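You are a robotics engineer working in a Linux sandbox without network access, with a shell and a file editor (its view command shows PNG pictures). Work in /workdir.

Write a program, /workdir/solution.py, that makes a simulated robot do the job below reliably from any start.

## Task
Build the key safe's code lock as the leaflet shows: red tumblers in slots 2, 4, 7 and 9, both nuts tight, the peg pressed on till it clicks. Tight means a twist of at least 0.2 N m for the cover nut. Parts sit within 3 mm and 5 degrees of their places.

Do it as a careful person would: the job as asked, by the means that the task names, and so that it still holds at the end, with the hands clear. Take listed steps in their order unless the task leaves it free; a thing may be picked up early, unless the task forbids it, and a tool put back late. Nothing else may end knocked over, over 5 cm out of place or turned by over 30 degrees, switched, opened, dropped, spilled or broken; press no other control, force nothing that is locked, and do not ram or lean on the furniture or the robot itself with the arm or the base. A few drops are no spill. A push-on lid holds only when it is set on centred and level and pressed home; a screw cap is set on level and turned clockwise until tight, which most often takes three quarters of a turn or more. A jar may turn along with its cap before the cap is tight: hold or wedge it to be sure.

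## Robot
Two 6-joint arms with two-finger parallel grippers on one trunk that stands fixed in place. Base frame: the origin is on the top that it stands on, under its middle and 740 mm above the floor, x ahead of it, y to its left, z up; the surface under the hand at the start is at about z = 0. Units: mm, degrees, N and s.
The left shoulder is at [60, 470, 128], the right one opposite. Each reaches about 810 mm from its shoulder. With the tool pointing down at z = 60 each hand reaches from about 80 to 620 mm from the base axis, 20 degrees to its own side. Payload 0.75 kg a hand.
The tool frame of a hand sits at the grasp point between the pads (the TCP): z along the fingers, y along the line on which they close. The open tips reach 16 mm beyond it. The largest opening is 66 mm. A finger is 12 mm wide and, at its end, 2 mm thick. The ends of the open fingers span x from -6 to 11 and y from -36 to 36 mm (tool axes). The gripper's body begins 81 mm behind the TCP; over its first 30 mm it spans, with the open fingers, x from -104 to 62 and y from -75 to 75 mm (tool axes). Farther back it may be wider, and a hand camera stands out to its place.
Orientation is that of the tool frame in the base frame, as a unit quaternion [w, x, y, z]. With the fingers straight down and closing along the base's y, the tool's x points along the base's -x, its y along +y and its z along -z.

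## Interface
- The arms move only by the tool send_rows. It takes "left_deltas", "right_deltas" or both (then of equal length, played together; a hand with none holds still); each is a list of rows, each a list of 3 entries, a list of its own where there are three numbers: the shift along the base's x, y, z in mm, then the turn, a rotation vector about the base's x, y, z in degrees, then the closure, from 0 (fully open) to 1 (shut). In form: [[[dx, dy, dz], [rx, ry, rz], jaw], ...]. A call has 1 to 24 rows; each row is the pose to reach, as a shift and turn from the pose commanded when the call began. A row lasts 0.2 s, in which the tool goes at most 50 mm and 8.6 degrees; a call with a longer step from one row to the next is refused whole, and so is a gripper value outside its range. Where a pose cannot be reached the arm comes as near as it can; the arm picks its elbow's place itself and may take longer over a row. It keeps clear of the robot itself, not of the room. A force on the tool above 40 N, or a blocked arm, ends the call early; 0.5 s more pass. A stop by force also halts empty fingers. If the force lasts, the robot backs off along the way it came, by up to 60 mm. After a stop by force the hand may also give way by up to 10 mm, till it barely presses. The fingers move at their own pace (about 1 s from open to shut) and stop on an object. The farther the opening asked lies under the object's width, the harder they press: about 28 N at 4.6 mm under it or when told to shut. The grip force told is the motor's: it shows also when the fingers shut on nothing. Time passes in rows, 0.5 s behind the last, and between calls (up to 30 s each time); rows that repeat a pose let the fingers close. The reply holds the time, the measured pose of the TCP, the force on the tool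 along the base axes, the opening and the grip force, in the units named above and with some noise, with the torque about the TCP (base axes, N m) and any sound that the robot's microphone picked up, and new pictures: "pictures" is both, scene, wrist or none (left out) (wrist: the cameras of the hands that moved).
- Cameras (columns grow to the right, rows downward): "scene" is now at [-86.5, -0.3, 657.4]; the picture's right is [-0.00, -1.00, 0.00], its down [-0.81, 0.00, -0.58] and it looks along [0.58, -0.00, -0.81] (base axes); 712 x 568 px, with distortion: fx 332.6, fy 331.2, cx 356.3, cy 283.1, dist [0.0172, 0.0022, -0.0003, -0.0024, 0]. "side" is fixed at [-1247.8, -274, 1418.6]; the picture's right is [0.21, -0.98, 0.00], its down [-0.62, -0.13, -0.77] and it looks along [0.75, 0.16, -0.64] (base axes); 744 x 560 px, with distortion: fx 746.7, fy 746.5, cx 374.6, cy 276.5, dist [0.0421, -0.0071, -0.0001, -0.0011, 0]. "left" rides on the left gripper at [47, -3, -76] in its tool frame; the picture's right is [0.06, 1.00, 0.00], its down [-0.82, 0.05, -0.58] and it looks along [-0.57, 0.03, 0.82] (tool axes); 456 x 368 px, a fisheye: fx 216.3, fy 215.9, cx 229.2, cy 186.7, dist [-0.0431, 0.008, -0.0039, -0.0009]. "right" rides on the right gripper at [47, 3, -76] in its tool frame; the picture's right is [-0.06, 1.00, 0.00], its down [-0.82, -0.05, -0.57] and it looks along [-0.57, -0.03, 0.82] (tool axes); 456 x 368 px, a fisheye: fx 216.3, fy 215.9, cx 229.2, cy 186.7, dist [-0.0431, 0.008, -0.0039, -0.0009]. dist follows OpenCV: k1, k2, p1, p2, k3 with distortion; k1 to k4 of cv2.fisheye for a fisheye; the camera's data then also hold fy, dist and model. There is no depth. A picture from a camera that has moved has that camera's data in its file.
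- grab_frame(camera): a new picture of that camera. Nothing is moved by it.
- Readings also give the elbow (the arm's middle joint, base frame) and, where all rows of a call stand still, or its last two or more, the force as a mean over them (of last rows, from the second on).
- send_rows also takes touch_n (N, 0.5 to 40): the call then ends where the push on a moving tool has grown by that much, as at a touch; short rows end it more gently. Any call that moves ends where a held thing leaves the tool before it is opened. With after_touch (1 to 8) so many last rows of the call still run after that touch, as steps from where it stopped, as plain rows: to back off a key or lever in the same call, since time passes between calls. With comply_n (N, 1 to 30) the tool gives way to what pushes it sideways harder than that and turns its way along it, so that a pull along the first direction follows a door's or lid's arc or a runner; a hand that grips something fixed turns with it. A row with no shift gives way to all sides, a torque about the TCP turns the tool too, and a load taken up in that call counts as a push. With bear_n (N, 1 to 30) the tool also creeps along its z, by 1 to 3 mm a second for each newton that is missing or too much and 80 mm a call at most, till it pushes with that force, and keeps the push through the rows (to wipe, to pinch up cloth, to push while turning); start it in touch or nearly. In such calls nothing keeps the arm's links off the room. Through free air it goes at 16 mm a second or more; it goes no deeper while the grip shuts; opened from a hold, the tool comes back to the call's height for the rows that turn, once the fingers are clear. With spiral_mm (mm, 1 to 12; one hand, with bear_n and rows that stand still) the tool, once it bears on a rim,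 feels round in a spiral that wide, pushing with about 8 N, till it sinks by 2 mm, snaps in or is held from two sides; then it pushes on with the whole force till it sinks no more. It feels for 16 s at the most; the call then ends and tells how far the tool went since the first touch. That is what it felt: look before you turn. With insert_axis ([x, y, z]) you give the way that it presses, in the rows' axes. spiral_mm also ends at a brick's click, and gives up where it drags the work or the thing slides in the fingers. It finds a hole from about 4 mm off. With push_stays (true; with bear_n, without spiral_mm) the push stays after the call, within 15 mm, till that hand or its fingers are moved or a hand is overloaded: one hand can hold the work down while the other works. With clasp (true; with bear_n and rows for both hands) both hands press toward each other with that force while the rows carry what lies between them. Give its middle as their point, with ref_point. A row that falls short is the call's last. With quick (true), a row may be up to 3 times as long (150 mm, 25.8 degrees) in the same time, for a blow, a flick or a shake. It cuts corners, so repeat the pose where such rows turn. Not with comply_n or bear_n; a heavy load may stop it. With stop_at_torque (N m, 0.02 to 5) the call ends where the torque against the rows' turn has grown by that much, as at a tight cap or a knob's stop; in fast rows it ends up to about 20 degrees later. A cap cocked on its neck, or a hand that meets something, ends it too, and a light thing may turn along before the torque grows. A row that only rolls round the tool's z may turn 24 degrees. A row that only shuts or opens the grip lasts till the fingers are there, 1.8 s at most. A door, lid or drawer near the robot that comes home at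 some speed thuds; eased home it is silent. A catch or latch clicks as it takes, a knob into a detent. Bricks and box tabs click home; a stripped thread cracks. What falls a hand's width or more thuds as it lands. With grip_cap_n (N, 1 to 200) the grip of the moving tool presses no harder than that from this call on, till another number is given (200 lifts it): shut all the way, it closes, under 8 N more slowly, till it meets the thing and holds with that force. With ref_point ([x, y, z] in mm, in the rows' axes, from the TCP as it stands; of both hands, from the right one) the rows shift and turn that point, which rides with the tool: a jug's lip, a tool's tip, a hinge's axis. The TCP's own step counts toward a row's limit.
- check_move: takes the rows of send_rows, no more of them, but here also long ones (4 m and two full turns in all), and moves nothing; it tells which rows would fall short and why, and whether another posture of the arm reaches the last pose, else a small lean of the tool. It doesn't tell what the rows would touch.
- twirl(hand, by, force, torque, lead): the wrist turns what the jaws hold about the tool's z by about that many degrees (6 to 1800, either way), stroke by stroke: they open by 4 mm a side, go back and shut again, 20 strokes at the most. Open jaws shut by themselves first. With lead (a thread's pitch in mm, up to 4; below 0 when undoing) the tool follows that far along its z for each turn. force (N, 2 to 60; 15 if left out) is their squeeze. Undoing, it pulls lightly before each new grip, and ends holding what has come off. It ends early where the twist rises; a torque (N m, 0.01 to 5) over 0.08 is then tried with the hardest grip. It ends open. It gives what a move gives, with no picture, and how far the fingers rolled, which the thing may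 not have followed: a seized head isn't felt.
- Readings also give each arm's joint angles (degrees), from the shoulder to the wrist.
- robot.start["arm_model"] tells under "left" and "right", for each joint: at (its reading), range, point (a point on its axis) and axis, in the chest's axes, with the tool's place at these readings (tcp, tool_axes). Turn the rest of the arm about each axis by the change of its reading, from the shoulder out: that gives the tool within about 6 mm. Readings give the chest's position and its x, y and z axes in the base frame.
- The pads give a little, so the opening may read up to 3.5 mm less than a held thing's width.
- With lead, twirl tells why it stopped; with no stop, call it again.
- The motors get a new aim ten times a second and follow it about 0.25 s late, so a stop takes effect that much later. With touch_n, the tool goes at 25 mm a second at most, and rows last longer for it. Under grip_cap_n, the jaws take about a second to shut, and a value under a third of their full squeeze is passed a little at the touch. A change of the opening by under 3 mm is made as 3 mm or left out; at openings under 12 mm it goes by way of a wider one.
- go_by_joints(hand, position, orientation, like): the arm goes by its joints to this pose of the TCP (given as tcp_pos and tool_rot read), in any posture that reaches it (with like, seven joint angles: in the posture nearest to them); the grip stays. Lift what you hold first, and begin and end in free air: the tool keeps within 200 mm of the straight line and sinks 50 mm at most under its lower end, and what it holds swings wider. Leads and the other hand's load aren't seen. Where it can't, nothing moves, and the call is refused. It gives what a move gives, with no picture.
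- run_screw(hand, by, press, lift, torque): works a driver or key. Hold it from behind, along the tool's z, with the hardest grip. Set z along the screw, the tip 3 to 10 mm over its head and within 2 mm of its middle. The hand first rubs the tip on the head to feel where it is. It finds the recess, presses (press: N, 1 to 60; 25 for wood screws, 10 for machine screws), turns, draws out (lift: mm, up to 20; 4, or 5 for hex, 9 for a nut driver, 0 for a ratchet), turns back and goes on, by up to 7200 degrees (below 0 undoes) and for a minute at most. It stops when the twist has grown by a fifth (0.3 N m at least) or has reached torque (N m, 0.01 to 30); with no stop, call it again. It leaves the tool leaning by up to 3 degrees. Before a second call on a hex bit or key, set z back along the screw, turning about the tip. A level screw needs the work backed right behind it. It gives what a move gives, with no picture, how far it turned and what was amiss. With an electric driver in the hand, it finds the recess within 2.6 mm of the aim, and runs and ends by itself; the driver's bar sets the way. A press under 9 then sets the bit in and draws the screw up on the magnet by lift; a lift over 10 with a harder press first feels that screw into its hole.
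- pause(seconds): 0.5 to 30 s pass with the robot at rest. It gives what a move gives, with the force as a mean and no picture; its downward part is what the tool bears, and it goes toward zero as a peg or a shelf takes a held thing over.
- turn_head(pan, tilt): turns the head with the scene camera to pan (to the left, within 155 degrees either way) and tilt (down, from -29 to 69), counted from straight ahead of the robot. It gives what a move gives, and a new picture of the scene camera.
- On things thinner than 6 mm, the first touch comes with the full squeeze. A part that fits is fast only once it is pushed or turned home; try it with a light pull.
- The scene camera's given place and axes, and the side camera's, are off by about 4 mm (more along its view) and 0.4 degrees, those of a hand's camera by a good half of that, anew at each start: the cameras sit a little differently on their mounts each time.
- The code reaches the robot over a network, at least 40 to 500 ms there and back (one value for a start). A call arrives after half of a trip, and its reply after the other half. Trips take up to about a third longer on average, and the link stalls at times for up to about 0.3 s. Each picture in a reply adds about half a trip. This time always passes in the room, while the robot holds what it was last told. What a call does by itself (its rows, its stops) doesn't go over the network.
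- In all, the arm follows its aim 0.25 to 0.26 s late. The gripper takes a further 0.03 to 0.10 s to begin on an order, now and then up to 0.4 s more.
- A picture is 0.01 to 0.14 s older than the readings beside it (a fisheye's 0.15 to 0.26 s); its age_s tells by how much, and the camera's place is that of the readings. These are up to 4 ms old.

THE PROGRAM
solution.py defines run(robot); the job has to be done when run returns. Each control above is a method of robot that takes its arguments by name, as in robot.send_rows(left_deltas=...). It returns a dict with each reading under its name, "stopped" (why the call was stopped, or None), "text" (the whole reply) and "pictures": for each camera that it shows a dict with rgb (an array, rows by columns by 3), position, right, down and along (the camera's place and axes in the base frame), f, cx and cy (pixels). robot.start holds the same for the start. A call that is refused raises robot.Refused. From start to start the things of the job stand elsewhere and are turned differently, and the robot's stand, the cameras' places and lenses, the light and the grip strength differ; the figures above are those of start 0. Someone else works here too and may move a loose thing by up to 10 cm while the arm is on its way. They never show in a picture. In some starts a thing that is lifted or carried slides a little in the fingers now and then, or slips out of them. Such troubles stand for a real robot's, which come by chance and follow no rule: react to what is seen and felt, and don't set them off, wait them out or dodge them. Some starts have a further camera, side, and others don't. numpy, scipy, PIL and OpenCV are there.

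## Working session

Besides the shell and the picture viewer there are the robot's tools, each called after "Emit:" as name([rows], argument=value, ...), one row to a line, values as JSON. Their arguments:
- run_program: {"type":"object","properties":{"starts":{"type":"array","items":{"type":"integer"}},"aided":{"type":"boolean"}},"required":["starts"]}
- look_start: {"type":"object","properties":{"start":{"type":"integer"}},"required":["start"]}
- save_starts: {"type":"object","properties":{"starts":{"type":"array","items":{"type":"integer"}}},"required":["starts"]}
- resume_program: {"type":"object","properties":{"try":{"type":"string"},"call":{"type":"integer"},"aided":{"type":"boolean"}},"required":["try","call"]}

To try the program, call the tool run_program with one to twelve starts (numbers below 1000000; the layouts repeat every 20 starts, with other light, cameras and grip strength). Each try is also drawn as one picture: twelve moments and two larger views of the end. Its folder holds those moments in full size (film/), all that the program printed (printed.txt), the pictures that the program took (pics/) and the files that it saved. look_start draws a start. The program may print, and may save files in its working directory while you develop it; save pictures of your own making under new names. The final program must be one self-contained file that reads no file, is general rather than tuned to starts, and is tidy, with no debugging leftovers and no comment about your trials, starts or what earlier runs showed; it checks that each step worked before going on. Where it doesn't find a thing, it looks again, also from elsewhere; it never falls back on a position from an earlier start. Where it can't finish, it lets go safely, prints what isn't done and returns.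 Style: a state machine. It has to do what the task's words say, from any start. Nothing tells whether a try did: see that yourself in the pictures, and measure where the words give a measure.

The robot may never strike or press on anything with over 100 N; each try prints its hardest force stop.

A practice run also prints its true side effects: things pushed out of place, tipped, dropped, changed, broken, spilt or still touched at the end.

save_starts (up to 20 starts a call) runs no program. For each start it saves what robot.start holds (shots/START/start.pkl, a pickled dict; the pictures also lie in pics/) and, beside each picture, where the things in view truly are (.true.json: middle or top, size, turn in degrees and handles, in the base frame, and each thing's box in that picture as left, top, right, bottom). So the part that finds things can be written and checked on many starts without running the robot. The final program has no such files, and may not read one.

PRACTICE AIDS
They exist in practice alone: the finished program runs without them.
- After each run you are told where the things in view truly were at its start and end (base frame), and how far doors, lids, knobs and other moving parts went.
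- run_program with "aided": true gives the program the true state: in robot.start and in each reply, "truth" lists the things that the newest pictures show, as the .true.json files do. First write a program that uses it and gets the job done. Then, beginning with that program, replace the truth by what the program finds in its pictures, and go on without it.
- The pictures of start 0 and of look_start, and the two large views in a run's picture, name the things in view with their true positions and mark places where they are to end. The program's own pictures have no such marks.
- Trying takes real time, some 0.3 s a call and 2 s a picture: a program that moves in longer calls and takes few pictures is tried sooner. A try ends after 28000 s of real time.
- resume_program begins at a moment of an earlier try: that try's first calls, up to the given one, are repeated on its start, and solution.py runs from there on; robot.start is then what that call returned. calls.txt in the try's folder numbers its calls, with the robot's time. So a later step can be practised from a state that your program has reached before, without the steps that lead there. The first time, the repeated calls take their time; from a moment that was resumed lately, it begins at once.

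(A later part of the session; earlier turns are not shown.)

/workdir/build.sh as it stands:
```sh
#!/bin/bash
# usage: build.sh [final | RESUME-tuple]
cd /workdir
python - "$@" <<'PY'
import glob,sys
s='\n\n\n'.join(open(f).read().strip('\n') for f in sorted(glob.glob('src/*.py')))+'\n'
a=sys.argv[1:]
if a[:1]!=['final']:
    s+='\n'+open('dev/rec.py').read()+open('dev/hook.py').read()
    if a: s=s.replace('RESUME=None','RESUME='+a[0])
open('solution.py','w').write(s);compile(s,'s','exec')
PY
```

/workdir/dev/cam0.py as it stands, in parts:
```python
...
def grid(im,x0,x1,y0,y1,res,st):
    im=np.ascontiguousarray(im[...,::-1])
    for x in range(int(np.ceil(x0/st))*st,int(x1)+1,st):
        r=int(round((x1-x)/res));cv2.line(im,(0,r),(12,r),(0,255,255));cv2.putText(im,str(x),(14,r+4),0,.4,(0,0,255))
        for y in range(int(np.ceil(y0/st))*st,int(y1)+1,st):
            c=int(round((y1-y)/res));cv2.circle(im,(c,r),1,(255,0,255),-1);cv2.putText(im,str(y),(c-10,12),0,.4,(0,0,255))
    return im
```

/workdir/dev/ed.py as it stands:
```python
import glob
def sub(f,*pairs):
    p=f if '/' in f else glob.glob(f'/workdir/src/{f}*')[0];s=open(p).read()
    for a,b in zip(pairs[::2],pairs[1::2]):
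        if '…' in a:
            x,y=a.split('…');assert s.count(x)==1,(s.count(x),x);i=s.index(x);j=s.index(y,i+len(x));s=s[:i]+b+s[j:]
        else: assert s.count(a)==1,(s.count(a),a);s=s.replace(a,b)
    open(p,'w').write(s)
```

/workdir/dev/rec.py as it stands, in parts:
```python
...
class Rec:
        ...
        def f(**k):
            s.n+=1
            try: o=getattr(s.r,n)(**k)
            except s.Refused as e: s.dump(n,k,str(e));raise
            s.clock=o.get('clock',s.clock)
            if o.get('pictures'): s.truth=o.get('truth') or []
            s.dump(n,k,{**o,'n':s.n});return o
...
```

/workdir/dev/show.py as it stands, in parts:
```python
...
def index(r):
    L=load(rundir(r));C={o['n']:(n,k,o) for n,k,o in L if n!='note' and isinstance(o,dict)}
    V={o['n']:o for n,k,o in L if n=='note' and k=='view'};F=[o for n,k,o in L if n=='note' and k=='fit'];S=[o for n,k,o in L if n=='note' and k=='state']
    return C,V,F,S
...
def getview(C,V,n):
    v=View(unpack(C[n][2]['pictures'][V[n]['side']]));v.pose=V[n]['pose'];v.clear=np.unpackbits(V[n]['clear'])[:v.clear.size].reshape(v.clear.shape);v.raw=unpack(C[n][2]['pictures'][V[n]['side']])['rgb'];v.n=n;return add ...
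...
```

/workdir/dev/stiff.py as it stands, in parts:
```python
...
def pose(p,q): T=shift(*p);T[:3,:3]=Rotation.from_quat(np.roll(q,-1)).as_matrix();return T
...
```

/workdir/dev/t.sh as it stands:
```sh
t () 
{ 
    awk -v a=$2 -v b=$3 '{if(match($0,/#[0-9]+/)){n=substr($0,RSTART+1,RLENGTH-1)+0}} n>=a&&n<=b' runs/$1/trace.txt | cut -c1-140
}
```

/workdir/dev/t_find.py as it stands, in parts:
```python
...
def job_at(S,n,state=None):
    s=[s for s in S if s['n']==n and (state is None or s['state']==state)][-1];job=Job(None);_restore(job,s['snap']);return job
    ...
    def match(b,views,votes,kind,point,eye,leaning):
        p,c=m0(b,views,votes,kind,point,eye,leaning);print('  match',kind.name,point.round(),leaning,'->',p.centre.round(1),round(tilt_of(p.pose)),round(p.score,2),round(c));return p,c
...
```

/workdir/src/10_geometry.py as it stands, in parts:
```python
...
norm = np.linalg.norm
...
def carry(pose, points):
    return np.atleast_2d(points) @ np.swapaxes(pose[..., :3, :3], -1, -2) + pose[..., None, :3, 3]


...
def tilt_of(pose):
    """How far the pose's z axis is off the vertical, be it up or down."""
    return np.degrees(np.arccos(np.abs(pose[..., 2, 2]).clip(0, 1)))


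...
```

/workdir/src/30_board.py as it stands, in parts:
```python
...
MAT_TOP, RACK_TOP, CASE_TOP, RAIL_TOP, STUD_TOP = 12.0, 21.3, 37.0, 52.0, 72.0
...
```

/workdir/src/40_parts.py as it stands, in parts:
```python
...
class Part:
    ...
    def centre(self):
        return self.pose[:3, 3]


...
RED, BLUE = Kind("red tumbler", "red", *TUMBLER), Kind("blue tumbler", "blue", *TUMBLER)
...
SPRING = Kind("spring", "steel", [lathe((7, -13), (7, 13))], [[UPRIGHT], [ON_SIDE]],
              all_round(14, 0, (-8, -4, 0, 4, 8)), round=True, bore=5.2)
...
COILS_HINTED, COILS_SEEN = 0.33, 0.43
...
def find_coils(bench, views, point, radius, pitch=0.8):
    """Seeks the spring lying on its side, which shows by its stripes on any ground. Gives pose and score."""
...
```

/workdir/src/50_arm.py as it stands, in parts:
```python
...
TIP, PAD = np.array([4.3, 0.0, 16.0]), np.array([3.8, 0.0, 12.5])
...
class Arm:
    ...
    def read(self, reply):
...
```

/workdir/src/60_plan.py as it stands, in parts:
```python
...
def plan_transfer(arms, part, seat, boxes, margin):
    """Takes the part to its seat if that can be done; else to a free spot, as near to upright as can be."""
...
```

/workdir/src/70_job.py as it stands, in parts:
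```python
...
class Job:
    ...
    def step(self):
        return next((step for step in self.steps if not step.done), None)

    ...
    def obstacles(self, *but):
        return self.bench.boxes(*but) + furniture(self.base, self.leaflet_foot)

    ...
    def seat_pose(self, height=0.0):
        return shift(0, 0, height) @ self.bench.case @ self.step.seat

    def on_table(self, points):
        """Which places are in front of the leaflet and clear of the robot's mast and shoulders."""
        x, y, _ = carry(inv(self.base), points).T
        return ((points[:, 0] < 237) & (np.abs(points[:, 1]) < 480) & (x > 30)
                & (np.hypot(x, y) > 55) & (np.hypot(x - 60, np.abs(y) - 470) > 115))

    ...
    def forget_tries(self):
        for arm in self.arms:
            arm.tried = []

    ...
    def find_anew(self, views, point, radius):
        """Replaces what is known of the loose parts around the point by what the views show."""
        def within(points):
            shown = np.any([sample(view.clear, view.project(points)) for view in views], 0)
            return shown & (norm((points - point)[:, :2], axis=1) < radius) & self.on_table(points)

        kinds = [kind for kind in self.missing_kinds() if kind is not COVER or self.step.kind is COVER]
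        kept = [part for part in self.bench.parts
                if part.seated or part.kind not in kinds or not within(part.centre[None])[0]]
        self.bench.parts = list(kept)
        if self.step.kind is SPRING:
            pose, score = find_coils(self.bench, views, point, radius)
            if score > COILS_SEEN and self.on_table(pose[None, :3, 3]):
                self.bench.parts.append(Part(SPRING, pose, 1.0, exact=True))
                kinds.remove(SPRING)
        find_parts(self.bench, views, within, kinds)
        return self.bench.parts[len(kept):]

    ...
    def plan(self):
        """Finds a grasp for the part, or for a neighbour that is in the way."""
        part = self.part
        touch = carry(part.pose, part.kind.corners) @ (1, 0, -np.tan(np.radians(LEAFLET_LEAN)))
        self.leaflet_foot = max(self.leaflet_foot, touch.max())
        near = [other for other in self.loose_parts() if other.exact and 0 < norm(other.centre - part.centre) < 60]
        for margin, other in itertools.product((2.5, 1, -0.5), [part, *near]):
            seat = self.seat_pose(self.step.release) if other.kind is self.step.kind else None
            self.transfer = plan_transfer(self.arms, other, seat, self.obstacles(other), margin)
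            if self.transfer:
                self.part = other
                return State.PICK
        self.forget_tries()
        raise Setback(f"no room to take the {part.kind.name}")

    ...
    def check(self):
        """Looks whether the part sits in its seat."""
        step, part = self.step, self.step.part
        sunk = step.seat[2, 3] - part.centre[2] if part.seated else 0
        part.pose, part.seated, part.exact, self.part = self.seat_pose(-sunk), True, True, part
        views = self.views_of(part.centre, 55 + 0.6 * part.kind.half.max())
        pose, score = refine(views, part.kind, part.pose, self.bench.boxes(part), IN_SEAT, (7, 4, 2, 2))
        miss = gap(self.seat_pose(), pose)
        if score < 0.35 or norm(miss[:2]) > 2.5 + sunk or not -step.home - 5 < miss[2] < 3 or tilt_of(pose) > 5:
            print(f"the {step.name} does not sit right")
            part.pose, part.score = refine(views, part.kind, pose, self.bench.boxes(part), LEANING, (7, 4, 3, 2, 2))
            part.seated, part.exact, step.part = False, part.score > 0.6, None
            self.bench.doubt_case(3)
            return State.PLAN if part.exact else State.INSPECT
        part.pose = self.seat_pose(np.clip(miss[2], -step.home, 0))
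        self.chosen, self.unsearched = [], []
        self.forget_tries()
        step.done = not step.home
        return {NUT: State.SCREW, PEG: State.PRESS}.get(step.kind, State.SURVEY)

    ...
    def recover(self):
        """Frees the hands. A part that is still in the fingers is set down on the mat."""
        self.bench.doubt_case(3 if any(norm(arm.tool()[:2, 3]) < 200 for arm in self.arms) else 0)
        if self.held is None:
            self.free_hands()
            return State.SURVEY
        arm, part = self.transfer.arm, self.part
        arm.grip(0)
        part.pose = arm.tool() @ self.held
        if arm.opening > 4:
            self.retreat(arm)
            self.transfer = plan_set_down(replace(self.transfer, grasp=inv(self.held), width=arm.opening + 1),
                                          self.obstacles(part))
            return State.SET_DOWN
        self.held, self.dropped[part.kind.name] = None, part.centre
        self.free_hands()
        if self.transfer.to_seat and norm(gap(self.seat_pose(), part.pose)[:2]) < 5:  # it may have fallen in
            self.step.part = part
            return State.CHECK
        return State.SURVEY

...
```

```bash
cd /workdir && cat dev/hook.py dev/rec.py; cat dev/t_find.py; cat dev/lib.py | head -60; cat dev/show.py
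```

```text
_N={'lock slide':SLIDE,'return spring':SPRING,'plain tumbler':BLUE,'code tumbler':RED,'lock cover':COVER,'cover nut':NUT,'key peg':PEG}
class _P(pickle.Pickler):
    def persistent_id(s,o):
        if isinstance(o,Kind): return o.name
        if isinstance(o,Rec): return 'robot'
class _U(pickle.Unpickler):
    def persistent_load(s,n): return s.robot if n=='robot' else [k for k in KINDS if k.name==n][0]
def _snap(job):
    parts=list({id(p):p for p in job.bench.parts+[job.part]+[s.part for s in job.steps]+job.blanks if p}.values())
    ix=lambda p:None if p is None else [id(x) for x in parts].index(id(p))
    t=job.transfer
    return dict(parts=[{**vars(p),'kind':p.kind.name} for p in parts],bench={**vars(job.bench),'parts':[ix(p) for p in job.bench.parts]},
      steps=[(ix(s.part),s.done,s.attempts) for s in job.steps],arms=[{k:v for k,v in vars(a).items() if k not in('robot','reply','picture')} for a in job.arms],
      part=ix(job.part),blanks=[ix(p) for p in job.blanks],transfer=t and {**vars(t),'arm':job.arms.index(t.arm),'part':None},
      rest={k:v for k,v in vars(job).items() if k not in('robot','bench','steps','arms','part','blanks','transfer')})
def _restore(job,d,reply=None):
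    parts=[Part(**{**p,'kind':[k for k in KINDS if k.name==p['kind']][0]}) for p in d['parts']];g=lambda i:None if i is None else parts[i]
    vars(job.bench).update(d['bench']);job.bench.parts=[g(i) for i in d['bench']['parts']]
    for s,(p,dn,at) in zip(job.steps,d['steps']): s.part,s.done,s.attempts=g(p),dn,at
    job.arms=[]
    for a in d['arms']:
        arm=Arm.__new__(Arm);vars(arm).update(a);arm.robot=job.robot;arm.reply=reply;arm.picture=None;job.arms.append(arm)
    job.part=g(d['part']);job.blanks=[g(i) for i in d['blanks']];vars(job).update(d['rest'])
    t=d['transfer'];job.transfer=t and Transfer(**{'origin':job.part.pose,**t,'arm':job.arms[t['arm']],'part':job.part})
RESUME=None
def run(robot):
    global refine,print,RESUME
    import builtins,os
    if isinstance(RESUME,list): RESUME=[r for r in RESUME if r[0].split('start')[1].split('_')[0]==os.getcwd().split('start')[1].split('_')[0]][0]
    R=Rec(robot,RESUME);job=Job(R);F=open('trace.txt','w');T={'truth':[],'x0':None,'sc':[0,0]}
    def say(*a): builtins.print(*a,file=F,flush=True)
    print=lambda *a:say('!!',*a)
    def truth(kind,c):
        tr=R.truth
        import os;s=int(os.getcwd().split('start')[1].split('_')[0])%20;T['x0']=np.array([205 if s in(4,10,18) else 305 if s in(7,11,15,16) else 255,0,0])
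        m=[t for t in tr if _N.get(t['name']) is kind]
        if not m or T['x0'] is None: return ''
        t=min(m,key=lambda t:norm(t['centre']-T['x0']-c));return f"err{(c-(t['centre']-T['x0'])).round(1)} tt{t['tilt']}"
    f1=lambda x:np.round(x,1)
    def wrap(cls,name,after=None,before=None):
        f=getattr(cls,name)
        def g(s,*a,**k):
            if before: before(s,*a)
            r=f(s,*a,**k)
            if after: after(s,r,*a)
            return r
        setattr(cls,name,g)
    if RESUME:
        def wake(s):
            d=[o for n,k,o in load('/workdir/runs/'+RESUME[0]) if n=='note' and k=='state' and o['n']==RESUME[1]][0]
            _restore(s,d['snap'],robot.start);T['x0']=d['x0'];T['d0']=sum(x.done for x in s.steps);return State[RESUME[2] if len(RESUME)>2 else d['state']]
        Job.wake=wake
    for st in list(State)[:-1]:
        def before(s,st=st):
            R.note('state',state=st.name,n=R.n,snap=_snap(s),x0=T['x0']);t=s.transfer
            x=''
            if eval(open('/workdir/dev/stop.txt').read(),dict(t=R.clock,job=s,state=st.name,more=sum(x.done for x in s.steps)-T.get("d0",0))): raise KeyboardInterrupt
            if st is State.INSPECT: x=f'{s.part.kind.name} {f1(s.part.centre)}'
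            if st is State.PICK: x=f'{t.arm.side} w{t.width} o{t.opening} c{t.cost:.1f} tilt {tilt_of(s.part.pose@t.grasp):.0f}/{tilt_of(t.goal@t.grasp):.0f} {"seat" if t.to_seat else "stage"} pad{f1(carry(t.grasp,PAD)[0])}'
            say(f'{st.name} #{R.n} t{R.clock:.0f} [{s.step.name if s.step else ""}]',x)
        wrap(Job,st.name.lower(),before=before)
    def looked(a,v,b):
        R.note('view',n=R.n,side=a.side,pose=v.pose,clear=np.packbits(v.clear),case=b.case,tool=a.tool());v.n=R.n
    wrap(Arm,'look',looked)
    def reg0(b,v,*a): T['g']=v.pose.copy()
    def reg(b,r,v,*a):
        d=gap(T['g'],v.pose);p=norm(carry(v.pose,[0,0,110])-carry(T['g'],[0,0,110]))
        if r is None or p>1.5: say(f'  reg #{R.n}','NONE' if r is None else f'{p:.1f} {f1(d)}')
    wrap(Bench,'register',reg,reg0)
    wrap(Job,'find_anew',lambda s,r,*a:[say(f'  found #{R.n} {p.kind.name} {f1(p.centre)} t{tilt_of(p.pose):.0f} s{p.score:.2f}',truth(p.kind,p.centre)) for p in r])
    r0=refine
    def refine(views,kind,pose,*a):
        import sys
        p,sc=r0(views,kind,pose,*a);who=sys._getframe(1).f_code.co_name
        if who!='match':
            R.note('fit',who=who,views=[getattr(v,'n',0) for v in views],kind=kind.name,guess=pose,pose=p,score=sc);T.setdefault('sc',[]).append(sc)
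            if who!='watch_load': say(f'  {who} #{R.n} d{f1(gap(pose,p))} s{sc:.2f}',truth(kind,p[:3,3]))
        return p,sc
    def watched(s,r):
        say(f'  load #{R.n} h{f1(gap(inv(s.transfer.grasp),s.held))} s{T["sc"][-2]:.2f}/{T["sc"][-1]:.2f} o{s.transfer.arm.opening} seat{f1(gap(s.seat_pose(),s.part.pose)[:3])}',truth(s.part.kind,s.part.centre))
    wrap(Job,'watch_load',watched)
    wrap(Job,'lower',lambda s,r,pose,a,b,c:say(f'  lower {"+" if r<b+2 else "-"} {f1(gap(s.seat_pose() if s.transfer.to_seat else pose,s.transfer.arm.tool()@s.held)[:3])} F{s.transfer.arm.reply[s.transfer.arm.side+"_contact_force"]}'))
    wrap(Arm,'push',lambda a,r,n:say(f'  push {n} tip{f1(carry(a.tool(),TIP)[0])} F{a.reply[a.side+"_contact_force"]} {extra(a.reply)}'))
    wrap(Arm,'roll',lambda a,r,n,*x:n!=-STROKE and say(f'  roll {n} {r} q{a.q[5]:.1f} M{a.reply[a.side+"_moment"][2]} o{a.opening}'))
    fault=eval(open('/workdir/dev/fault.txt').read());rng=np.random.default_rng(int(os.getcwd().split('start')[1].split('_')[0]));hit=set();b0=Job.bring
    def bring(s,pose):
        if s.transfer.to_seat and s.step.name not in hit:
            hit.add(s.step.name)
            if rng.random()<fault.get(s.step.kind.name,0):
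                back=unit((s.part.centre-pose[:3,3])*(1,1,0))*rng.uniform(0,min(130,norm((s.part.centre-pose[:3,3])[:2])))+(*rng.normal(0,3,2),rng.uniform(0,10))
                b0(s,shift(*back)@pose);say('!! TEST RELEASE',s.step.name,f1(s.part.centre));s.transfer.arm.grip(s.transfer.width+6);s.transfer.arm.grip(s.transfer.width+6)
                raise Setback('released')
        b0(s,pose)
    Job.bring=bring
    try: job.run()
    except KeyboardInterrupt: say('STOPPED')
    except Exception: say(traceback.format_exc());builtins.print(traceback.format_exc()[-500:])
    builtins.print('done',sum(s.done for s in job.steps),'calls',R.n,'attempts',[s.attempts for s in job.steps])
import pickle, time, traceback
np.set_printoptions(precision=2,suppress=True,linewidth=200,formatter={'float':lambda x:'%g'%round(x+0.0,2)})
def _pack(o):
    if not isinstance(o,dict) or not o.get('pictures'): return o
    return {**o,'pictures':{c:{**p,'rgb':cv2.imencode('.png',np.asarray(p['rgb']),[16,1])[1]} for c,p in o['pictures'].items()}}
def unpack(p): return p if p['rgb'].ndim==3 else {**p,'rgb':cv2.imdecode(p['rgb'],1)}
class Rec:
    def __init__(s,r,resume=None): s.r=r;s.start=r.start;s.Refused=r.Refused;s.i=0;s.f=open('log00.pkl','wb');s.n=resume[1] if resume else 0;s.clock=0;s.truth=r.start.get('truth') or [];s.dump('start',{},{**s.start,'n':s.n})
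    def dump(s,n,k,o):
        if s.f.tell()>30e6: s.f.close();s.i+=1;s.f=open('log%02d.pkl'%s.i,'wb')
        pickle.dump((n,k,_pack(o)),s.f);s.f.flush()
    def note(s,tag,**k): s.dump('note',tag,k)
    def __getattr__(s,n):
        def f(**k):
            s.n+=1
            try: o=getattr(s.r,n)(**k)
            except s.Refused as e: s.dump(n,k,str(e));raise
            s.clock=o.get('clock',s.clock)
            if o.get('pictures'): s.truth=o.get('truth') or []
            s.dump(n,k,{**o,'n':s.n});return o
        return f
def extra(o):
    return ' | '.join(l for l in o['text'].split('\n') if not l.startswith(('clock','left_','right_','chest','head pan','left joints allow','right joints allow','stops so far','hardest press')))
def load(d):
    import glob
    out=[]
    for p in sorted(glob.glob(d+'/log*.pkl')):
        f=open(p,'rb')
        while 1:
            try: out.append(pickle.load(f))
            except Exception: break
    return out
# t_find.py RUN n_state : replays the find_anew of an INSPECT state
exec(open('dev/show.py').read());exec(open('dev/hook.py').read().split('RESUME=None')[0])
def job_at(S,n,state=None):
    s=[s for s in S if s['n']==n and (state is None or s['state']==state)][-1];job=Job(None);_restore(job,s['snap']);return job
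if __name__=='__main__' and sys.argv[0].endswith('t_find.py'):
    C,V,F,S=index(sys.argv[1]);m0=match
    def match(b,views,votes,kind,point,eye,leaning):
        p,c=m0(b,views,votes,kind,point,eye,leaning);print('  match',kind.name,point.round(),leaning,'->',p.centre.round(1),round(tilt_of(p.pose)),round(p.score,2),round(c));return p,c
    ims=[]
    for n in map(int,sys.argv[2:]):
        job=job_at(S,n,'INSPECT');ns=[i for i in sorted(V) if i>n][:2];views=[getview(C,V,i) for i in ns];print(n,ns)
        f=job.find_anew(views,job.part.centre,55+.8*max(job.part.kind.half.max(),25));print([(p.kind.name,p.centre.round(1)) for p in f])
        ims+=[tile(v,[(p.kind,p.pose) for p in f],1) for v in views]
    mont(ims,'tmp/a.png',2)
import sys,pickle,json,glob,re;sys.path.insert(0,'.');from mont import mont
for f in sorted(glob.glob('src/[1-8]*.py')): exec(compile(open(f).read(),f,'exec'))
exec(open('dev/rec.py').read())
NAMES={'lock slide':SLIDE,'return spring':SPRING,'plain tumbler':BLUE,'code tumbler':RED,'lock cover':COVER,'cover nut':NUT,'key peg':PEG}
TR=[]
for l in open('tmp/truth.txt'):
    if l.startswith('=='): TR.append([])
    else: m=re.match(r'\s*(\w+ \w+)\s+(\[.*?\])',l);TR[-1].append((NAMES[m[1]],np.array(eval(m[2]))))
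def X0(s): s%=20;return 205 if s in(4,10,18) else 305 if s in(7,11,15,16) else 255
def pics(L): return [(i,c,p) for i,(n,k,o) in enumerate(L) if n!='note' and isinstance(o,dict) for c,p in (o.get('pictures') or {}).items()]
# usage: show.py RUN n n n ... [z=zoom] [c=cols] [raw]
exec(open('dev/lib.py').read())
def rundir(r): return glob.glob('runs/'+r.replace('/','_start'))[0]
def index(r):
    L=load(rundir(r));C={o['n']:(n,k,o) for n,k,o in L if n!='note' and isinstance(o,dict)}
    V={o['n']:o for n,k,o in L if n=='note' and k=='view'};F=[o for n,k,o in L if n=='note' and k=='fit'];S=[o for n,k,o in L if n=='note' and k=='state']
    return C,V,F,S
KN={k.name:k for k in KINDS}
def getview(C,V,n):
    v=View(unpack(C[n][2]['pictures'][V[n]['side']]));v.pose=V[n]['pose'];v.clear=np.unpackbits(V[n]['clear'])[:v.clear.size].reshape(v.clear.shape);v.raw=unpack(C[n][2]['pictures'][V[n]['side']])['rgb'];v.n=n;return add_cues(v)
def tile(v,fits,z,size=380,centre=None):
    im=v.raw[...,::-1];c=v.project(centre if centre is not None else fits[0][1][:3,3]) if z>1 else None
    if z>1: M=np.array([[z,0,size/2-z*c[0]],[0,z,size/2-z*c[1]]]);im=cv2.warpAffine(im,M,(size,size),flags=cv2.INTER_CUBIC)
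    else: M=np.eye(3)[:2];im=im.copy()
    for (k,p),col in zip(fits,itertools.cycle([(0,255,0),(255,0,255),(0,200,255)])):
        for x in np.vstack([outline(v,k,p)[1],bore_rim(v,k,p)[1]]): cv2.circle(im,tuple(np.round(M@np.r_[x,1]).astype(int).tolist()),1 if z>1 else 0,col,-1)
    return im
if __name__=='__main__' and sys.argv[0].endswith('show.py'):
    a=sys.argv[2:];z=float(([x[2:] for x in a if x[:2]=='z=']or[1])[0]);cols=int(([x[2:] for x in a if x[:2]=='c=']or[3])[0]);ims=[];lab=[];r=sys.argv[1];C,V,F,S=index(r)
    for x in a:
        if '/' in x: r=x;C,V,F,S=index(x)
        if not x.isdigit(): continue
        n=int(x);lab.append(f'{r} {n}')
        if n not in V: ims.append(unpack(list(C[n][2]['pictures'].values())[0])['rgb'][...,::-1].copy());continue
        fits=[(KN[f['kind']],f['pose']) for f in F if n in f['views']];ctr=None
        if not fits:
            s=([s for s in S if s['n']>=n]or S[-1:])[0]['snap'];fits=[(KN[s['parts'][i]['kind']],s['parts'][i]['pose']) for i in s['bench']['parts']]
            s=[s for s in S if s['n']<n][-1]['snap'];ctr=s['parts'][s['part']]['pose'][:3,3]
        v=getview(C,V,n);ims.append(tile(v,[] if 'raw' in a else fits,z,centre=ctr if ctr is not None else fits[0][1][:3,3]))
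    mont(ims,'tmp/a.png',cols,labels=lab)
```

```bash
cd /workdir && cp -r src old/src_050 && . dev/t.sh; grep -n "check #" runs/050_start103/trace.txt | awk '{print}' | cut -c1-120 | head -40; echo; grep -n "TEST RELEASE\|^RECOVER\|no room" runs/050_start104/trace.txt | head -12; cat dev/t_plan.py | head -30
```

```text
53:  check #58 d[0 0.8 -3.3 0.8 0.3 0.3] s0.74 err[0.1 0.6 -3.3] tt180
88:  check #92 d[-0.1 0 0.3 1.4 -0.7 0] s0.70 err[0 -0.2 0.3] tt0
114:  check #124 d[0.3 0.1 -0.8 0.1 0.5 0.8] s0.93 err[0.6 -0.1 -0.8] tt0
135:  check #148 d[-0.1 0.3 -0.3 -0.1 0 -0.3] s0.92 err[0.1 0.1 -0.3] tt0
154:  check #167 d[-0.2 0.2 -0.7 -0.1 0.1 0.4] s0.89 err[-0.1 -0.1 -0.7] tt0
232:  check #255 d[-0.4 -0.3 -0.3 1.5 -0.6 0.7] s0.97 err[-0.1 0.3 -0.3] tt180
250:  check #274 d[-0.1 -0.1 -0.6 0.1 -0.1 0.2] s0.94 err[0.1 -0.5 -0.6] tt0
283:  check #309 d[-0.1 0.2 -0.5 -0.5 0 0.3] s0.97 err[-0.1 -0.1 -0.5] tt0
301:  check #329 d[0.3 -0.6 -4 0.7 1 -2.3] s0.80 err[0.5 9.2 -8] tt90
305:  check #333 d[0.3 -0.6 -4.5 1.1 0.9 -1.5] s0.80 err[0.4 9.1 -8.5] tt90
309:  check #337 d[0.3 -0.6 -4.3 0.7 0.8 -1.3] s0.79 err[0.6 9.1 -8.3] tt90
364:  check #401 d[0.2 0.7 -4.4 -1.4 0.9 1.4] s0.46 err[3.6 -8.8 -10.4] tt78
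368:  check #405 d[0.1 0.8 -3.8 -1.4 0.8 0.8] s0.58 err[3.4 -8.7 -9.8] tt78
372:  check #409 d[0 0.7 -3.6 -1.3 0.7 0.8] s0.58 err[3.4 -8.8 -9.6] tt78
406:  check #454 d[-0.4 -0.2 -0.1 0.1 -0.5 -0.1] s0.94 err[-0.3 -0.5 -0.1] tt0
424:  check #474 d[0 -0.2 -0.3 0.5 0 0] s0.97 err[0.1 -0.1 -0.3] tt0
577:  check #635 d[-0.6 -0.5 -1.7 -0.2 -0.5 0.1] s0.85 err[-0.3 0 -1.7] tt0
633:  check #700 d[-0.3 0.2 -0.8 1.2 0.6 0.6] s0.68 err[-0.1 0.2 -0.8] tt0
754:  check #875 d[-0.2 -0.2 -0.8 0.1 0.4 -0.1] s0.79 err[-0.8 -0.7 -0.8] tt0
909:  check #1137 d[-0.6 -1.1 0.6 1.1 -0.3 0] s0.81 err[0.1 -0.2 -1.4] tt2

66:!! TEST RELEASE tumbler 2 [16.9 34.3 82.3]
68:RECOVER #65 t144 [tumbler 2] 
77:RECOVER #72 t164 [tumbler 2] 
86:RECOVER #78 t183 [tumbler 2] 
92:!! plan: no room to take the red tumbler
93:RECOVER #83 t196 [tumbler 2] 
108:RECOVER #100 t229 [tumbler 2] 
114:!! plan: no room to take the red tumbler
115:RECOVER #105 t242 [tumbler 2] 
121:!! plan: no room to take the red tumbler
122:RECOVER #110 t256 [tumbler 2] 
131:RECOVER #116 t275 [tumbler 2] 
exec(open('dev/lib.py').read())
def bench_of(s):
    o=pickle.load(open(f'shots/{s}/start.pkl','rb'))
    B=Bench();v=View(o['pictures']['scene']);b=B.find_base(v);add_cues(v);x0=X0(s)
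    T=[t for f in glob.glob(f'shots/{s}/pics/*.true.json') for t in json.load(open(f))] 
    return o,B,v,b,x0
for s in map(int,sys.argv[1:]):
    o,B,v,b,x0=bench_of(s)
    lines=open('tmp/truth.txt').read().split('== start')[s+1].split('\n')[1:]
    for (k,c),l in zip(TR[s],lines):
        c=c-[x0,0,0];yaw,tilt=map(float,re.search(r'\] \[.*?\] (\S+) (\S+)',l).groups())
        if tilt==0: P=shift(*c)@turn(Z,yaw+90*(k in(RED,BLUE,COVER)))
        elif k is NUT: P=shift(*c)@turn(Z,90*(s==18))@turn(X,tilt)
        else: P=match(B,[v],[v.votes[k.colour]],k,c,False)[0].pose;P[:2,3]=c[:2];P[2,3]=c[2] if tilt_of(P)>45 else P[2,3]
        B.parts.append(Part(k,P))
    class F: start=o
    arms=[Arm(F,h,b) for h in('left','right')];out=[];t=time.time()
    for p in B.parts:
        seat={RED:shift(*SLOTS[4],41),BLUE:shift(*SLOTS[5],41),SLIDE:shift(*CHANNEL,39)@turn(Z,90),SPRING:shift(*POCKET,40),COVER:shift(0,0,67),NUT:shift(0,83*np.sign(p.centre[1]+150),70),PEG:shift(0,0,88)}[p.kind]
        bx=B.boxes(p)+furniture(b,max(228,(carry(p.pose,p.kind.corners)@[1,0,-.53]).max()))+(moved(shift(0,0,67),COVER.boxes) if p.kind in(NUT,PEG) else [])
        pl=plan_transfer(arms,p,seat,bx,2.5)
        if pl is None: out.append(f'NONE {p.kind.name}{p.centre.round()}')
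        elif not pl.to_seat or pl.cost>3: out.append(f'{p.kind.name[:5]}{p.centre.astype(int)} {pl.arm.side[0]} {"seat" if pl.to_seat else "STAGE"} c{pl.cost:.1f} t{tilt_of(p.pose@pl.grasp):.0f}/{tilt_of(pl.goal@pl.grasp):.0f};')
    print(s,round(time.time()-t),*out)
```

```bash
cd /workdir && . dev/t.sh; t 050_start100 34 60 | head -50; echo; t 050_start106 35 60 | head -50
```

```text
  follow_part #34 d[0.2 0.1 -0.2 0.2 0 -3.3] s0.58 err[0.4 0.2 -0.8] tt0
  load #36 h[0.4 0 -0.2 0 0.1 0] s0.67/0.58 o12.8 seat[142.7 178.2 17.5] err[0.4 0.1 -1.5] tt0
SEAT #36 t84 [spring] 
  load #37 h[0.4 0 -0.2 0 0.1 0] s0.67/0.58 o12.8 seat[23.9 25.4 44] err[-0.5 0.3 -1] tt0
!! TEST RELEASE spring [23.5 -29.7 81]
!! seat: released
RECOVER #39 t88 [spring] 
SURVEY #42 t94 [spring] 
CHOOSE #43 t94 [spring] 
INSPECT #43 t94 [spring] spring [-118 66.1 19]
SURVEY #45 t102 [spring] 
CHOOSE #47 t106 [spring] 
INSPECT #47 t106 [spring] spring [65.5 348 7]
  found #49 blue tumbler [73.9 371 4.1] t90 s0.78 err[-0.1 0 0.1] tt90
  found #49 blue tumbler [33.7 342 25.7] t0 s0.85 err[-0.3 0 -0.3] tt0
SURVEY #49 t112 [spring] 
CHOOSE #51 t115 [spring] 
INSPECT #51 t115 [spring] spring [-31 270.9 28.3]
  found #53 red tumbler [-10.1 275.1 25.9] t0 s0.92 err[-0.1 0.1 -0.1] tt0
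  found #53 red tumbler [19.1 224.2 26] t0 s0.85 err[0.1 0.2 0] tt0
  found #53 spring [-98.4 274.8 25.1] t0 s0.29 err[-121.4 304.8 -25.9] tt0
  found #53 spring [-97 304.2 24.9] t0 s0.30 err[-120 334.2 -26.1] tt0
  reg #54 1.7 [-0.1 -0.3 1.2 -0.2 -0.2 0]
  found #55 red tumbler [19 223.7 25.7] t0 s0.86 err[0 -0.3 -0.3] tt0
  found #55 red tumbler [-10 275.1 25.8] t0 s0.95 err[0 0.1 -0.2] tt0
  found #55 spring [-97.6 248.1 25] t0 s0.32 err[-120.6 278.1 -26] tt0
  found #55 spring [-97.5 275.3 25] t0 s0.30 err[-120.5 305.3 -26] tt0
SURVEY #55 t130 [spring] 
CHOOSE #57 t136 [spring] 
INSPECT #57 t136 [spring] spring [57.3 248.9 28.3]
  found #59 red tumbler [18.9 223.8 25.9] t0 s0.88 err[-0.1 -0.2 -0.1] tt0
  found #59 red tumbler [87 249.9 25.9] t0 s0.94 err[0 -0.1 -0.1] tt0
  found #59 red tumbler [-10.3 275 25.8] t0 s0.91 err[-0.3 0 -0.2] tt0
SURVEY #59 t142 [spring] 

  follow_part #35 d[0.4 0.1 -0.3 -0.5 -0.3 6.3] s0.63 err[0.6 -0.5 -0.8] tt0
  load #37 h[-1.3 0 -0.5 0 0 0] s0.56/0.63 o12.6 seat[92.7 98.8 13.8] err[-0.2 -0.4 -1.2] tt1
SEAT #37 t84 [spring] 
  load #38 h[-1.3 0 -0.5 0 0 0] s0.56/0.63 o12.6 seat[18.9 12.4 34.8] err[-0.1 0.1 -1.2] tt1
!! TEST RELEASE spring [18.9 -42.9 71.8]
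!! seat: released
RECOVER #40 t88 [spring] 
SURVEY #43 t94 [spring] 
CHOOSE #44 t94 [spring] 
INSPECT #44 t94 [spring] spring [28.6 340.4 19]
  found #46 red tumbler [-1 293.9 25.9] t0 s0.80 err[0 -0.1 -0.1] tt0
  found #46 blue tumbler [37.4 369.4 4.1] t90 s0.82 err[-0.6 0.4 0.1] tt90
SURVEY #46 t100 [spring] 
CHOOSE #48 t104 [spring] 
INSPECT #48 t104 [spring] spring [-117.1 217.8 19]
  found #50 red tumbler [-108.8 234.6 25.5] t0 s0.88 err[0.2 0.6 -0.5] tt0
  found #50 blue tumbler [-126.6 198.3 13.5] t0 s0.84 err[0.4 0.3 -0.5] tt0
SURVEY #50 t110 [spring] 
CHOOSE #52 t116 [spring] 
INSPECT #52 t116 [spring] spring [-100.2 174.5 19]
  found #54 red tumbler [-109 234 25.8] t0 s0.96 err[0 0 -0.2] tt0
  found #54 blue tumbler [-126.7 198 13.6] t0 s0.92 err[0.3 0 -0.4] tt0
  found #54 spring [-116.4 205.3 25.1] t0 s0.30 err[-135.4 248.3 -25.9] tt0
  found #54 spring [-120.8 199.7 13] t0 s0.27 err[-139.8 242.7 -38] tt0
  found #56 red tumbler [-109 234 25.9] t0 s0.94 err[0 0 -0.1] tt0
  found #56 blue tumbler [-127 198 13.8] t0 s0.91 err[0 0 -0.2] tt0
  found #56 spring [-97.9 189.1 25] t0 s0.29 err[-116.9 232.1 -26] tt0
SURVEY #56 t134 [spring] 
CHOOSE #58 t139 [spring] 
INSPECT #58 t139 [spring] spring [-115.9 20.6 19]
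  found #60 blue tumbler [-110.9 14.3 25.8] t0 s0.97 err[0.1 0.3 -0.2] tt0
SURVEY #60 t147 [spring] 
```

```bash
cd /workdir && cat > dev/t_upright.py <<'EOF'
exec(open('dev/t_find.py').read())
PTS=grid((-35,0,35),(-54,-18,18,54),[CASE_TOP+13])
def best(job,views):
    votes=[v.votes['steel'].copy() for v in views]
    fits=[match(job.bench,views,votes,SPRING,p,views[0].pose[:3,3],False) for p in carry(job.bench.case,PTS)]
    return sorted(fits,key=lambda f:-f[1])
for r in sys.argv[1:]:
    C,V,F,S=index(r);ns=sorted(V);out=[]
    for a,b in zip(ns,ns[1:]):
        s=[s for s in S if s['n']<a]
        if not s: continue
        s=s[-1]
        if s['state'] not in('SEARCH','CHECK','INSPECT','CALIBRATE') or sum(x[1] for x in s['snap']['steps'])>1 or b!=a+1: continue
        if [x for x in S if a<=x['n']<b]: continue
        ax=[V[i]['tool'] for i in(a,b)];pt=[t[:3,3]+t[:3,2]*(30-t[2,3])/t[2,2] for t in ax]
        if norm(pt[0]-pt[1])>40 or abs(pt[0][0])>100 or abs(pt[0][1])>140: continue
        job=job_at(S,s['n']);f=best(job,[getview(C,V,i) for i in(a,b)])
        out.append(f"  {s['state']} #{a} at{pt[0][:2].round()} "+' | '.join(f'{p.centre[:2].round()} s{p.score:.2f} c{c:.0f}' for p,c in f[:3]))
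    print(r,*out[:7],sep='\n')
EOF
time python dev/t_upright.py 050/100 050/106 049/88 049/89 049/90 049/91
```

```text
050/100
  CALIBRATE #4 at[-4 42] [8 -15] s0.20 c153 | [9 -36] s0.22 c130 | [10 6] s0.24 c115
  CALIBRATE #7 at[-1 -43] [3 56] s0.19 c316 | [-8 28] s0.34 c192 | [25 55] s0.20 c172
  CHECK #27 at[-4 16] [-1 -57] s0.25 c184 | [24 -25] s0.47 c156 | [-34 -4] s0.32 c140
  SEARCH #62 at[-25 10] [23 -30] s0.51 c391 | [23 -30] s0.51 c301 | [23 -30] s0.51 c265
  INSPECT #64 at[-51 34] [57 -36] s0.45 c199 | [23 -30] s0.63 c193 | [23 -30] s0.64 c144
  SEARCH #71 at[-26 -138] [23 -29] s0.51 c344 | [23 -29] s0.51 c255 | [-10 73] s0.31 c176
  INSPECT #73 at[-38 -95] [23 -30] s0.55 c372 | [23 -30] s0.54 c274 | [23 -30] s0.55 c183
050/106
  CALIBRATE #4 at[-4 43] [4 -53] s0.29 c178 | [-33 -78] s0.29 c144 | [25 26] s0.30 c122
  CALIBRATE #7 at[-1 -45] [0 58] s0.22 c303 | [27 58] s0.27 c159 | [-6 27] s0.24 c137
  CHECK #25 at[3 13] [-2 -78] s0.30 c198 | [22 -24] s0.43 c185 | [22 0] s0.37 c143
  INSPECT #29 at[89 49] [-53 69] s0.00 c77 | [-16 -53] s0.44 c75 | [-16 -53] s0.44 c56
  SEARCH #91 at[-23 8] [20 -44] s0.41 c407 | [20 -44] s0.42 c378 | [20 -44] s0.40 c237
  INSPECT #93 at[-51 32] [-32 0] s0.40 c97 | [-32 0] s0.39 c94 | [20 70] s0.12 c91
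  SEARCH #101 at[-30 -133] [20 -43] s0.50 c393 | [20 -43] s0.50 c372 | [20 -43] s0.51 c310
049/88
  CALIBRATE #4 at[-3 45] [3 -17] s0.19 c152 | [28 -26] s0.26 c139 | [24 25] s0.29 c98
  CALIBRATE #7 at[-2 -42] [1 59] s0.23 c304 | [2 27] s0.14 c165 | [27 57] s0.19 c162
  CHECK #28 at[1 15] [-1 -78] s0.27 c170 | [25 -50] s0.39 c137 | [22 -24] s0.39 c127
  CHECK #52 at[-1 -59] [22 -26] s0.35 c147 | [-2 -57] s0.23 c129 | [24 49] s0.38 c127
049/89
  CALIBRATE #4 at[-5 44] [3 -57] s0.20 c170 | [-31 -78] s0.35 c139 | [16 -80] s0.36 c117
  CALIBRATE #7 at[-1 -40] [3 57] s0.20 c313 | [27 58] s0.24 c177 | [-7 27] s0.32 c150
  CHECK #27 at[-1 12] [1 -59] s0.22 c190 | [24 -26] s0.49 c166 | [-34 -26] s0.39 c119
  CHECK #48 at[0 -62] [-1 76] s0.29 c216 | [4 -60] s0.24 c174 | [23 56] s0.24 c154
049/90
  CALIBRATE #4 at[-1 47] [3 -56] s0.18 c146 | [-15 -76] s0.08 c95 | [-25 50] s0.28 c84
  CALIBRATE #7 at[-3 -43] [-3 49] s0.30 c175 | [3 15] s0.16 c143 | [-24 -51] s0.37 c141
  CHECK #28 at[1 14] [-2 -59] s0.16 c163 | [-25 50] s0.37 c106 | [25 -50] s0.30 c95
  INSPECT #32 at[74 18] [-14 -55] s0.38 c51 | [-4 -58] s0.15 c43 | [26 -24] s0.49 c20
  CHECK #49 at[4 -63] [5 -59] s0.37 c169 | [2 73] s0.24 c124 | [21 58] s0.23 c116
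049/91
  CALIBRATE #4 at[-6 40] [28 -25] s0.21 c155 | [24 26] s0.32 c117 | [5 -14] s0.22 c111
  CALIBRATE #7 at[0 -45] [-3 69] s0.15 c203 | [25 0] s0.49 c197 | [25 0] s0.47 c178
  CHECK #25 at[3 15] [-1 -79] s0.29 c178 | [25 -50] s0.38 c139 | [21 -23] s0.43 c131
  CHECK #46 at[-3 -61] [-1 80] s0.40 c171 | [5 -60] s0.37 c158 | [23 57] s0.26 c148
real	0m29.938s
user	0m28.652s
sys	0m0.582s
```

```bash
cd /workdir && python - <<'EOF'
exec(open('dev/ed.py').read())
s=open('src/40_parts.py').read().rstrip('\n')
s+='''


def find_spring(bench, views, point, radius):
    """The pose of the spring where its colour does not give it away: on its side, or on the steel case. Else None."""
    pose, score = find_coils(bench, views, point, radius)
    if score > COILS_SEEN:
        return pose
    votes = [view.votes[SPRING.colour] for view in views]
    for place in carry(bench.case, grid((-35, 0, 35), (-54, -18, 18, 54), [CASE_TOP + SPRING.half[2]])):
        if norm((place - point)[:2]) < radius:
            spring, covered = match(bench, views, votes, SPRING, place, views[0].pose[:3, 3], False)
            if covered * spring.score > 130:
                return spring.pose
    return None
'''
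open('src/40_parts.py','w').write(s)
sub('70','''        if self.step.kind is SPRING:
            pose, score = find_coils(self.bench, views, point, radius)
            if score > COILS_SEEN and self.on_table(pose[None, :3, 3]):
                self.bench.parts.append(Part(SPRING, pose, 1.0, exact=True))
                kinds.remove(SPRING)
''','''        spring = find_spring(self.bench, views, point, radius) if self.step.kind is SPRING else None
        if spring is not None and self.on_table(spring[None, :3, 3]):
            self.bench.parts.append(Part(SPRING, spring, 1.0, exact=True))
            kinds.remove(SPRING)
''',
'''        if score < 0.35 or norm(miss[:2]) > 2.5 + sunk or not -step.home - 5 < miss[2] < 3 or tilt_of(pose) > 5:
''','''        lowest = -2.2 if part.kind in (RED, BLUE, SPRING) else -step.home - 5
        if score < 0.45 or norm(miss[:2]) > 2.5 + sunk or not lowest < miss[2] < 3 or tilt_of(pose) > 5:
''',
'''        self.held, self.dropped[part.kind.name] = None, part.centre
''','''        self.held, self.unsearched, self.dropped[part.kind.name] = None, [], part.centre
''')
EOF
cat > tmp/pl.py <<'EOF'
exec(open('dev/t_find.py').read())
C,V,F,S=index('050/104')
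for n in (83,105):
    job=job_at(S,n,'PLAN');p=job.part;print(p.kind.name,p.pose.round(2))
    job.forget_tries()
    for m in (-0.5,-1.5,-2.5,-4):
        t=plan_transfer(job.arms,p,job.seat_pose(3),job.obstacles(p),m)
        print(m,t and (t.arm.side,t.width,t.opening,t.to_seat,round(t.cost,1),tilt_of(p.pose@t.grasp).round(),carry(t.grasp,PAD).round(1)))
EOF
python tmp/pl.py; python dev/show.py 050/104 82 83 z=3 c=2
```

```text
red tumbler [[1 0 -0.01 16.94]
 [-0.01 0 -1 53.2]
 [0 1 0 41.38]
 [0 0 0 1]]
-0.5 None
-1.5 ('left', 28, 35, False, np.float64(6.5), np.float64(0.0), array([[0, 2, 0]]))
-2.5 ('left', 14, 21, True, np.float64(9.1), np.float64(50.0), array([[0, 3.5, -7]]))
-4 ('left', 14, 28, True, np.float64(7.9), np.float64(50.0), array([[0, 2, -7]]))
red tumbler [[1 0 -0.02 17.1]
 [-0.02 0 -1 53.03]
 [0 1 0 41.39]
 [0 0 0 1]]
-0.5 None
-1.5 ('left', 28, 35, False, np.float64(6.5), np.float64(0.0), array([[0, 2, 0]]))
-2.5 ('left', 14, 28, True, np.float64(8.3), np.float64(50.0), array([[0, 3.5, -7]]))
-4 ('left', 14, 28, True, np.float64(7.9), np.float64(50.0), array([[0, 2, -7]]))
```

View /workdir/tmp/a.png

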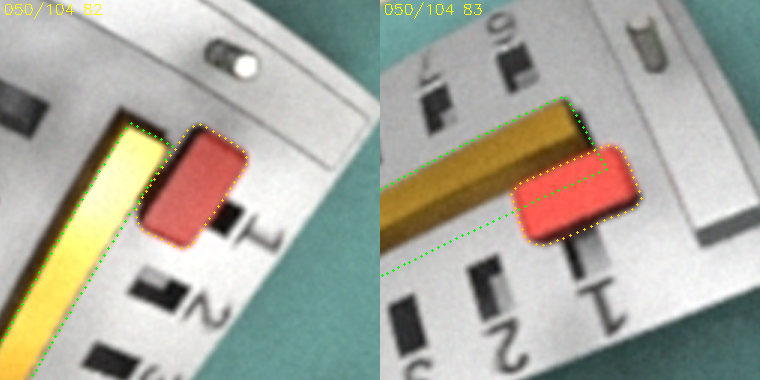

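```bash
cd /workdir && python - <<'EOF'
exec(open('dev/ed.py').read())
sub('70','itertools.product((2.5, 1, -0.5), [part, *near])','itertools.product((2.5, 1, -0.5, -1.5, -3), [part, *near])')
EOF
grep -n "TEST RELEASE\|^RECOVER" runs/050_start103/trace.txt | head -20; echo 'more>=2 or t>3800' > dev/stop.txt; cat dev/fault.txt
```

```text
21:!! TEST RELEASE slide [29.2 -0.1 73.3]
23:RECOVER #21 t44 [slide] 
66:!! TEST RELEASE spring [22.8 -87 76.3]
68:RECOVER #69 t152 [spring] 
198:RECOVER #218 t368 [tumbler 9] 
262:!! TEST RELEASE tumbler 3 [-1.8 -12.7 79.5]
264:RECOVER #286 t501 [tumbler 3] 
297:!! TEST RELEASE tumbler 5 [27.5 -45.2 75.2]
299:RECOVER #324 t570 [tumbler 5] 
360:!! TEST RELEASE tumbler 6 [-24.7 46.8 80.2]
362:RECOVER #396 t714 [tumbler 6] 
438:!! TEST RELEASE cover [-12.9 -82.4 113]
440:RECOVER #487 t894 [cover] 
455:RECOVER #506 t929 [cover] 
464:RECOVER #512 t946 [cover] 
474:RECOVER #521 t972 [cover] 
486:RECOVER #529 t994 [cover] 
498:RECOVER #543 t1030 [cover] 
514:RECOVER #564 t1071 [cover] 
525:RECOVER #574 t1102 [cover] 
{}
```

```bash
cd /workdir && ./build.sh "[('050_start100',39),('050_start106',40),('050_start104',65),('050_start103',324)]" && echo ok
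```

```text
ok
```

Emit:
resume_program(try="050_start100", call=39, aided=true)

```text
start 100: the program ran to its end; ended at 233 s after 64 calls; force stops 0; side effects: none; picture: runs/051_start100/film.png
truly, at the start (base frame, mm): lock slide middle [416.0, -181.0, 24.0], turned -24.0 degrees; return spring middle [397.0, 124.0, 25.0], turned 28.0 degrees; plain tumbler middle [329.0, 371.0, 4.0], turned 177.0 degrees; code tumbler middle [342.0, 250.0, 26.0], turned 65.0 degrees; plain tumbler middle [163.0, 331.0, 26.0], turned -99.0 degrees; code tumbler middle [245.0, 275.0, 26.0], turned -170.0 degrees; plain tumbler middle [259.0, 185.0, 26.0], turned -20.0 degrees; plain tumbler middle [206.0, 121.0, 26.0], turned -105.0 degrees; code tumbler middle [274.0, 224.0, 26.0], turned 156.0 degrees; plain tumbler middle [111.0, 283.0, 7.0], turned 96.0 degrees; code tumbler middle [238.0, 141.0, 26.0], turned -153.0 degrees; plain tumbler middle [289.0, 342.0, 26.0], turned 131.0 degrees; lock cover middle [225.0, -235.0, 33.0], turned -90.0 degrees; cover nut middle [401.0, 56.0, 19.0], turned -105.0 degrees; cover nut middle [418.0, -287.0, 19.0], turned 5.0 degrees; key peg middle [324.0, -144.0, 21.0], turned -3.0 degrees
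truly, at the end (base frame, mm): lock slide middle [255.0, 11.0, 36.0], turned 90.0 degrees; return spring middle [255.0, -55.0, 37.0], turned 50.0 degrees; plain tumbler middle [329.0, 371.0, 4.0], turned 177.0 degrees; code tumbler middle [342.0, 250.0, 26.0], turned 65.0 degrees; plain tumbler middle [163.0, 331.0, 26.0], turned -99.0 degrees; code tumbler middle [245.0, 275.0, 26.0], turned -170.0 degrees; plain tumbler middle [259.0, 185.0, 26.0], turned -20.0 degrees; plain tumbler middle [206.0, 121.0, 26.0], turned -105.0 degrees; code tumbler middle [274.0, 224.0, 26.0], turned 156.0 degrees; plain tumbler middle [111.0, 283.0, 7.0], turned 96.0 degrees; code tumbler middle [283.0, 25.0, 38.0], turned -89.0 degrees; plain tumbler middle [289.0, 342.0, 26.0], turned 131.0 degrees; lock cover middle [225.0, -235.0, 33.0], turned -90.0 degrees; cover nut middle [401.0, 56.0, 19.0], turned -105.0 degrees; cover nut middle [418.0, -287.0, 19.0], turned 5.0 degrees; key peg middle [324.0, -146.0, 21.0], turned -73.0 degrees
done 3 calls 103 attempts [2, 11, 2, 0, 0, 0, 0, 0, 0, 0, 0, 0, 0, 0, 0, 0]
```

Emit:
resume_program(try="050_start106", call=40, aided=true)

```text
start 106: the program ran to its end; ended at 310 s after 86 calls; force stops 0; side effects: none; picture: runs/052_start106/film.png
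truly, at the start (base frame, mm): lock slide middle [425.0, 142.0, 24.0], turned 66.0 degrees; return spring middle [348.0, 45.0, 25.0], turned -141.0 degrees; plain tumbler middle [293.0, 369.0, 4.0], turned 56.0 degrees; code tumbler middle [254.0, 294.0, 26.0], turned -113.0 degrees; plain tumbler middle [128.0, 198.0, 14.0], turned -72.0 degrees; code tumbler middle [121.0, 346.0, 4.0], turned 82.0 degrees; plain tumbler middle [327.0, 11.0, 26.0], turned -24.0 degrees; plain tumbler middle [233.0, 207.0, 26.0], turned -148.0 degrees; code tumbler middle [341.0, 247.0, 26.0], turned 84.0 degrees; plain tumbler middle [144.0, 14.0, 26.0], turned 11.0 degrees; code tumbler middle [146.0, 234.0, 26.0], turned -127.0 degrees; plain tumbler middle [370.0, 241.0, 26.0], turned -100.0 degrees; lock cover middle [225.0, -235.0, 33.0], turned -90.0 degrees; cover nut middle [421.0, -83.0, 19.0], turned 53.0 degrees; cover nut middle [347.0, -336.0, 19.0], turned 121.0 degrees; key peg middle [409.0, -222.0, 21.0], turned 45.0 degrees
truly, at the end (base frame, mm): lock slide middle [255.0, 11.0, 36.0], turned 90.0 degrees; return spring middle [255.0, -55.0, 37.0], turned -145.0 degrees; plain tumbler middle [293.0, 369.0, 4.0], turned 56.0 degrees; code tumbler middle [254.0, 294.0, 26.0], turned -113.0 degrees; plain tumbler middle [128.0, 198.0, 14.0], turned -72.0 degrees; code tumbler middle [121.0, 346.0, 4.0], turned 82.0 degrees; plain tumbler middle [327.0, 11.0, 26.0], turned -24.0 degrees; plain tumbler middle [233.0, 207.0, 26.0], turned -148.0 degrees; code tumbler middle [283.0, 25.0, 38.0], turned 90.0 degrees; plain tumbler middle [144.0, 14.0, 26.0], turned 11.0 degrees; code tumbler middle [146.0, 234.0, 26.0], turned -127.0 degrees; plain tumbler middle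 [370.0, 241.0, 26.0], turned -100.0 degrees; lock cover middle [225.0, -235.0, 33.0], turned -90.0 degrees; cover nut middle [421.0, -83.0, 19.0], turned 53.0 degrees; cover nut middle [347.0, -336.0, 19.0], turned 121.0 degrees; key peg middle [408.0, -221.0, 21.0], turned 115.0 degrees
done 3 calls 126 attempts [2, 17, 2, 0, 0, 0, 0, 0, 0, 0, 0, 0, 0, 0, 0, 0]
```

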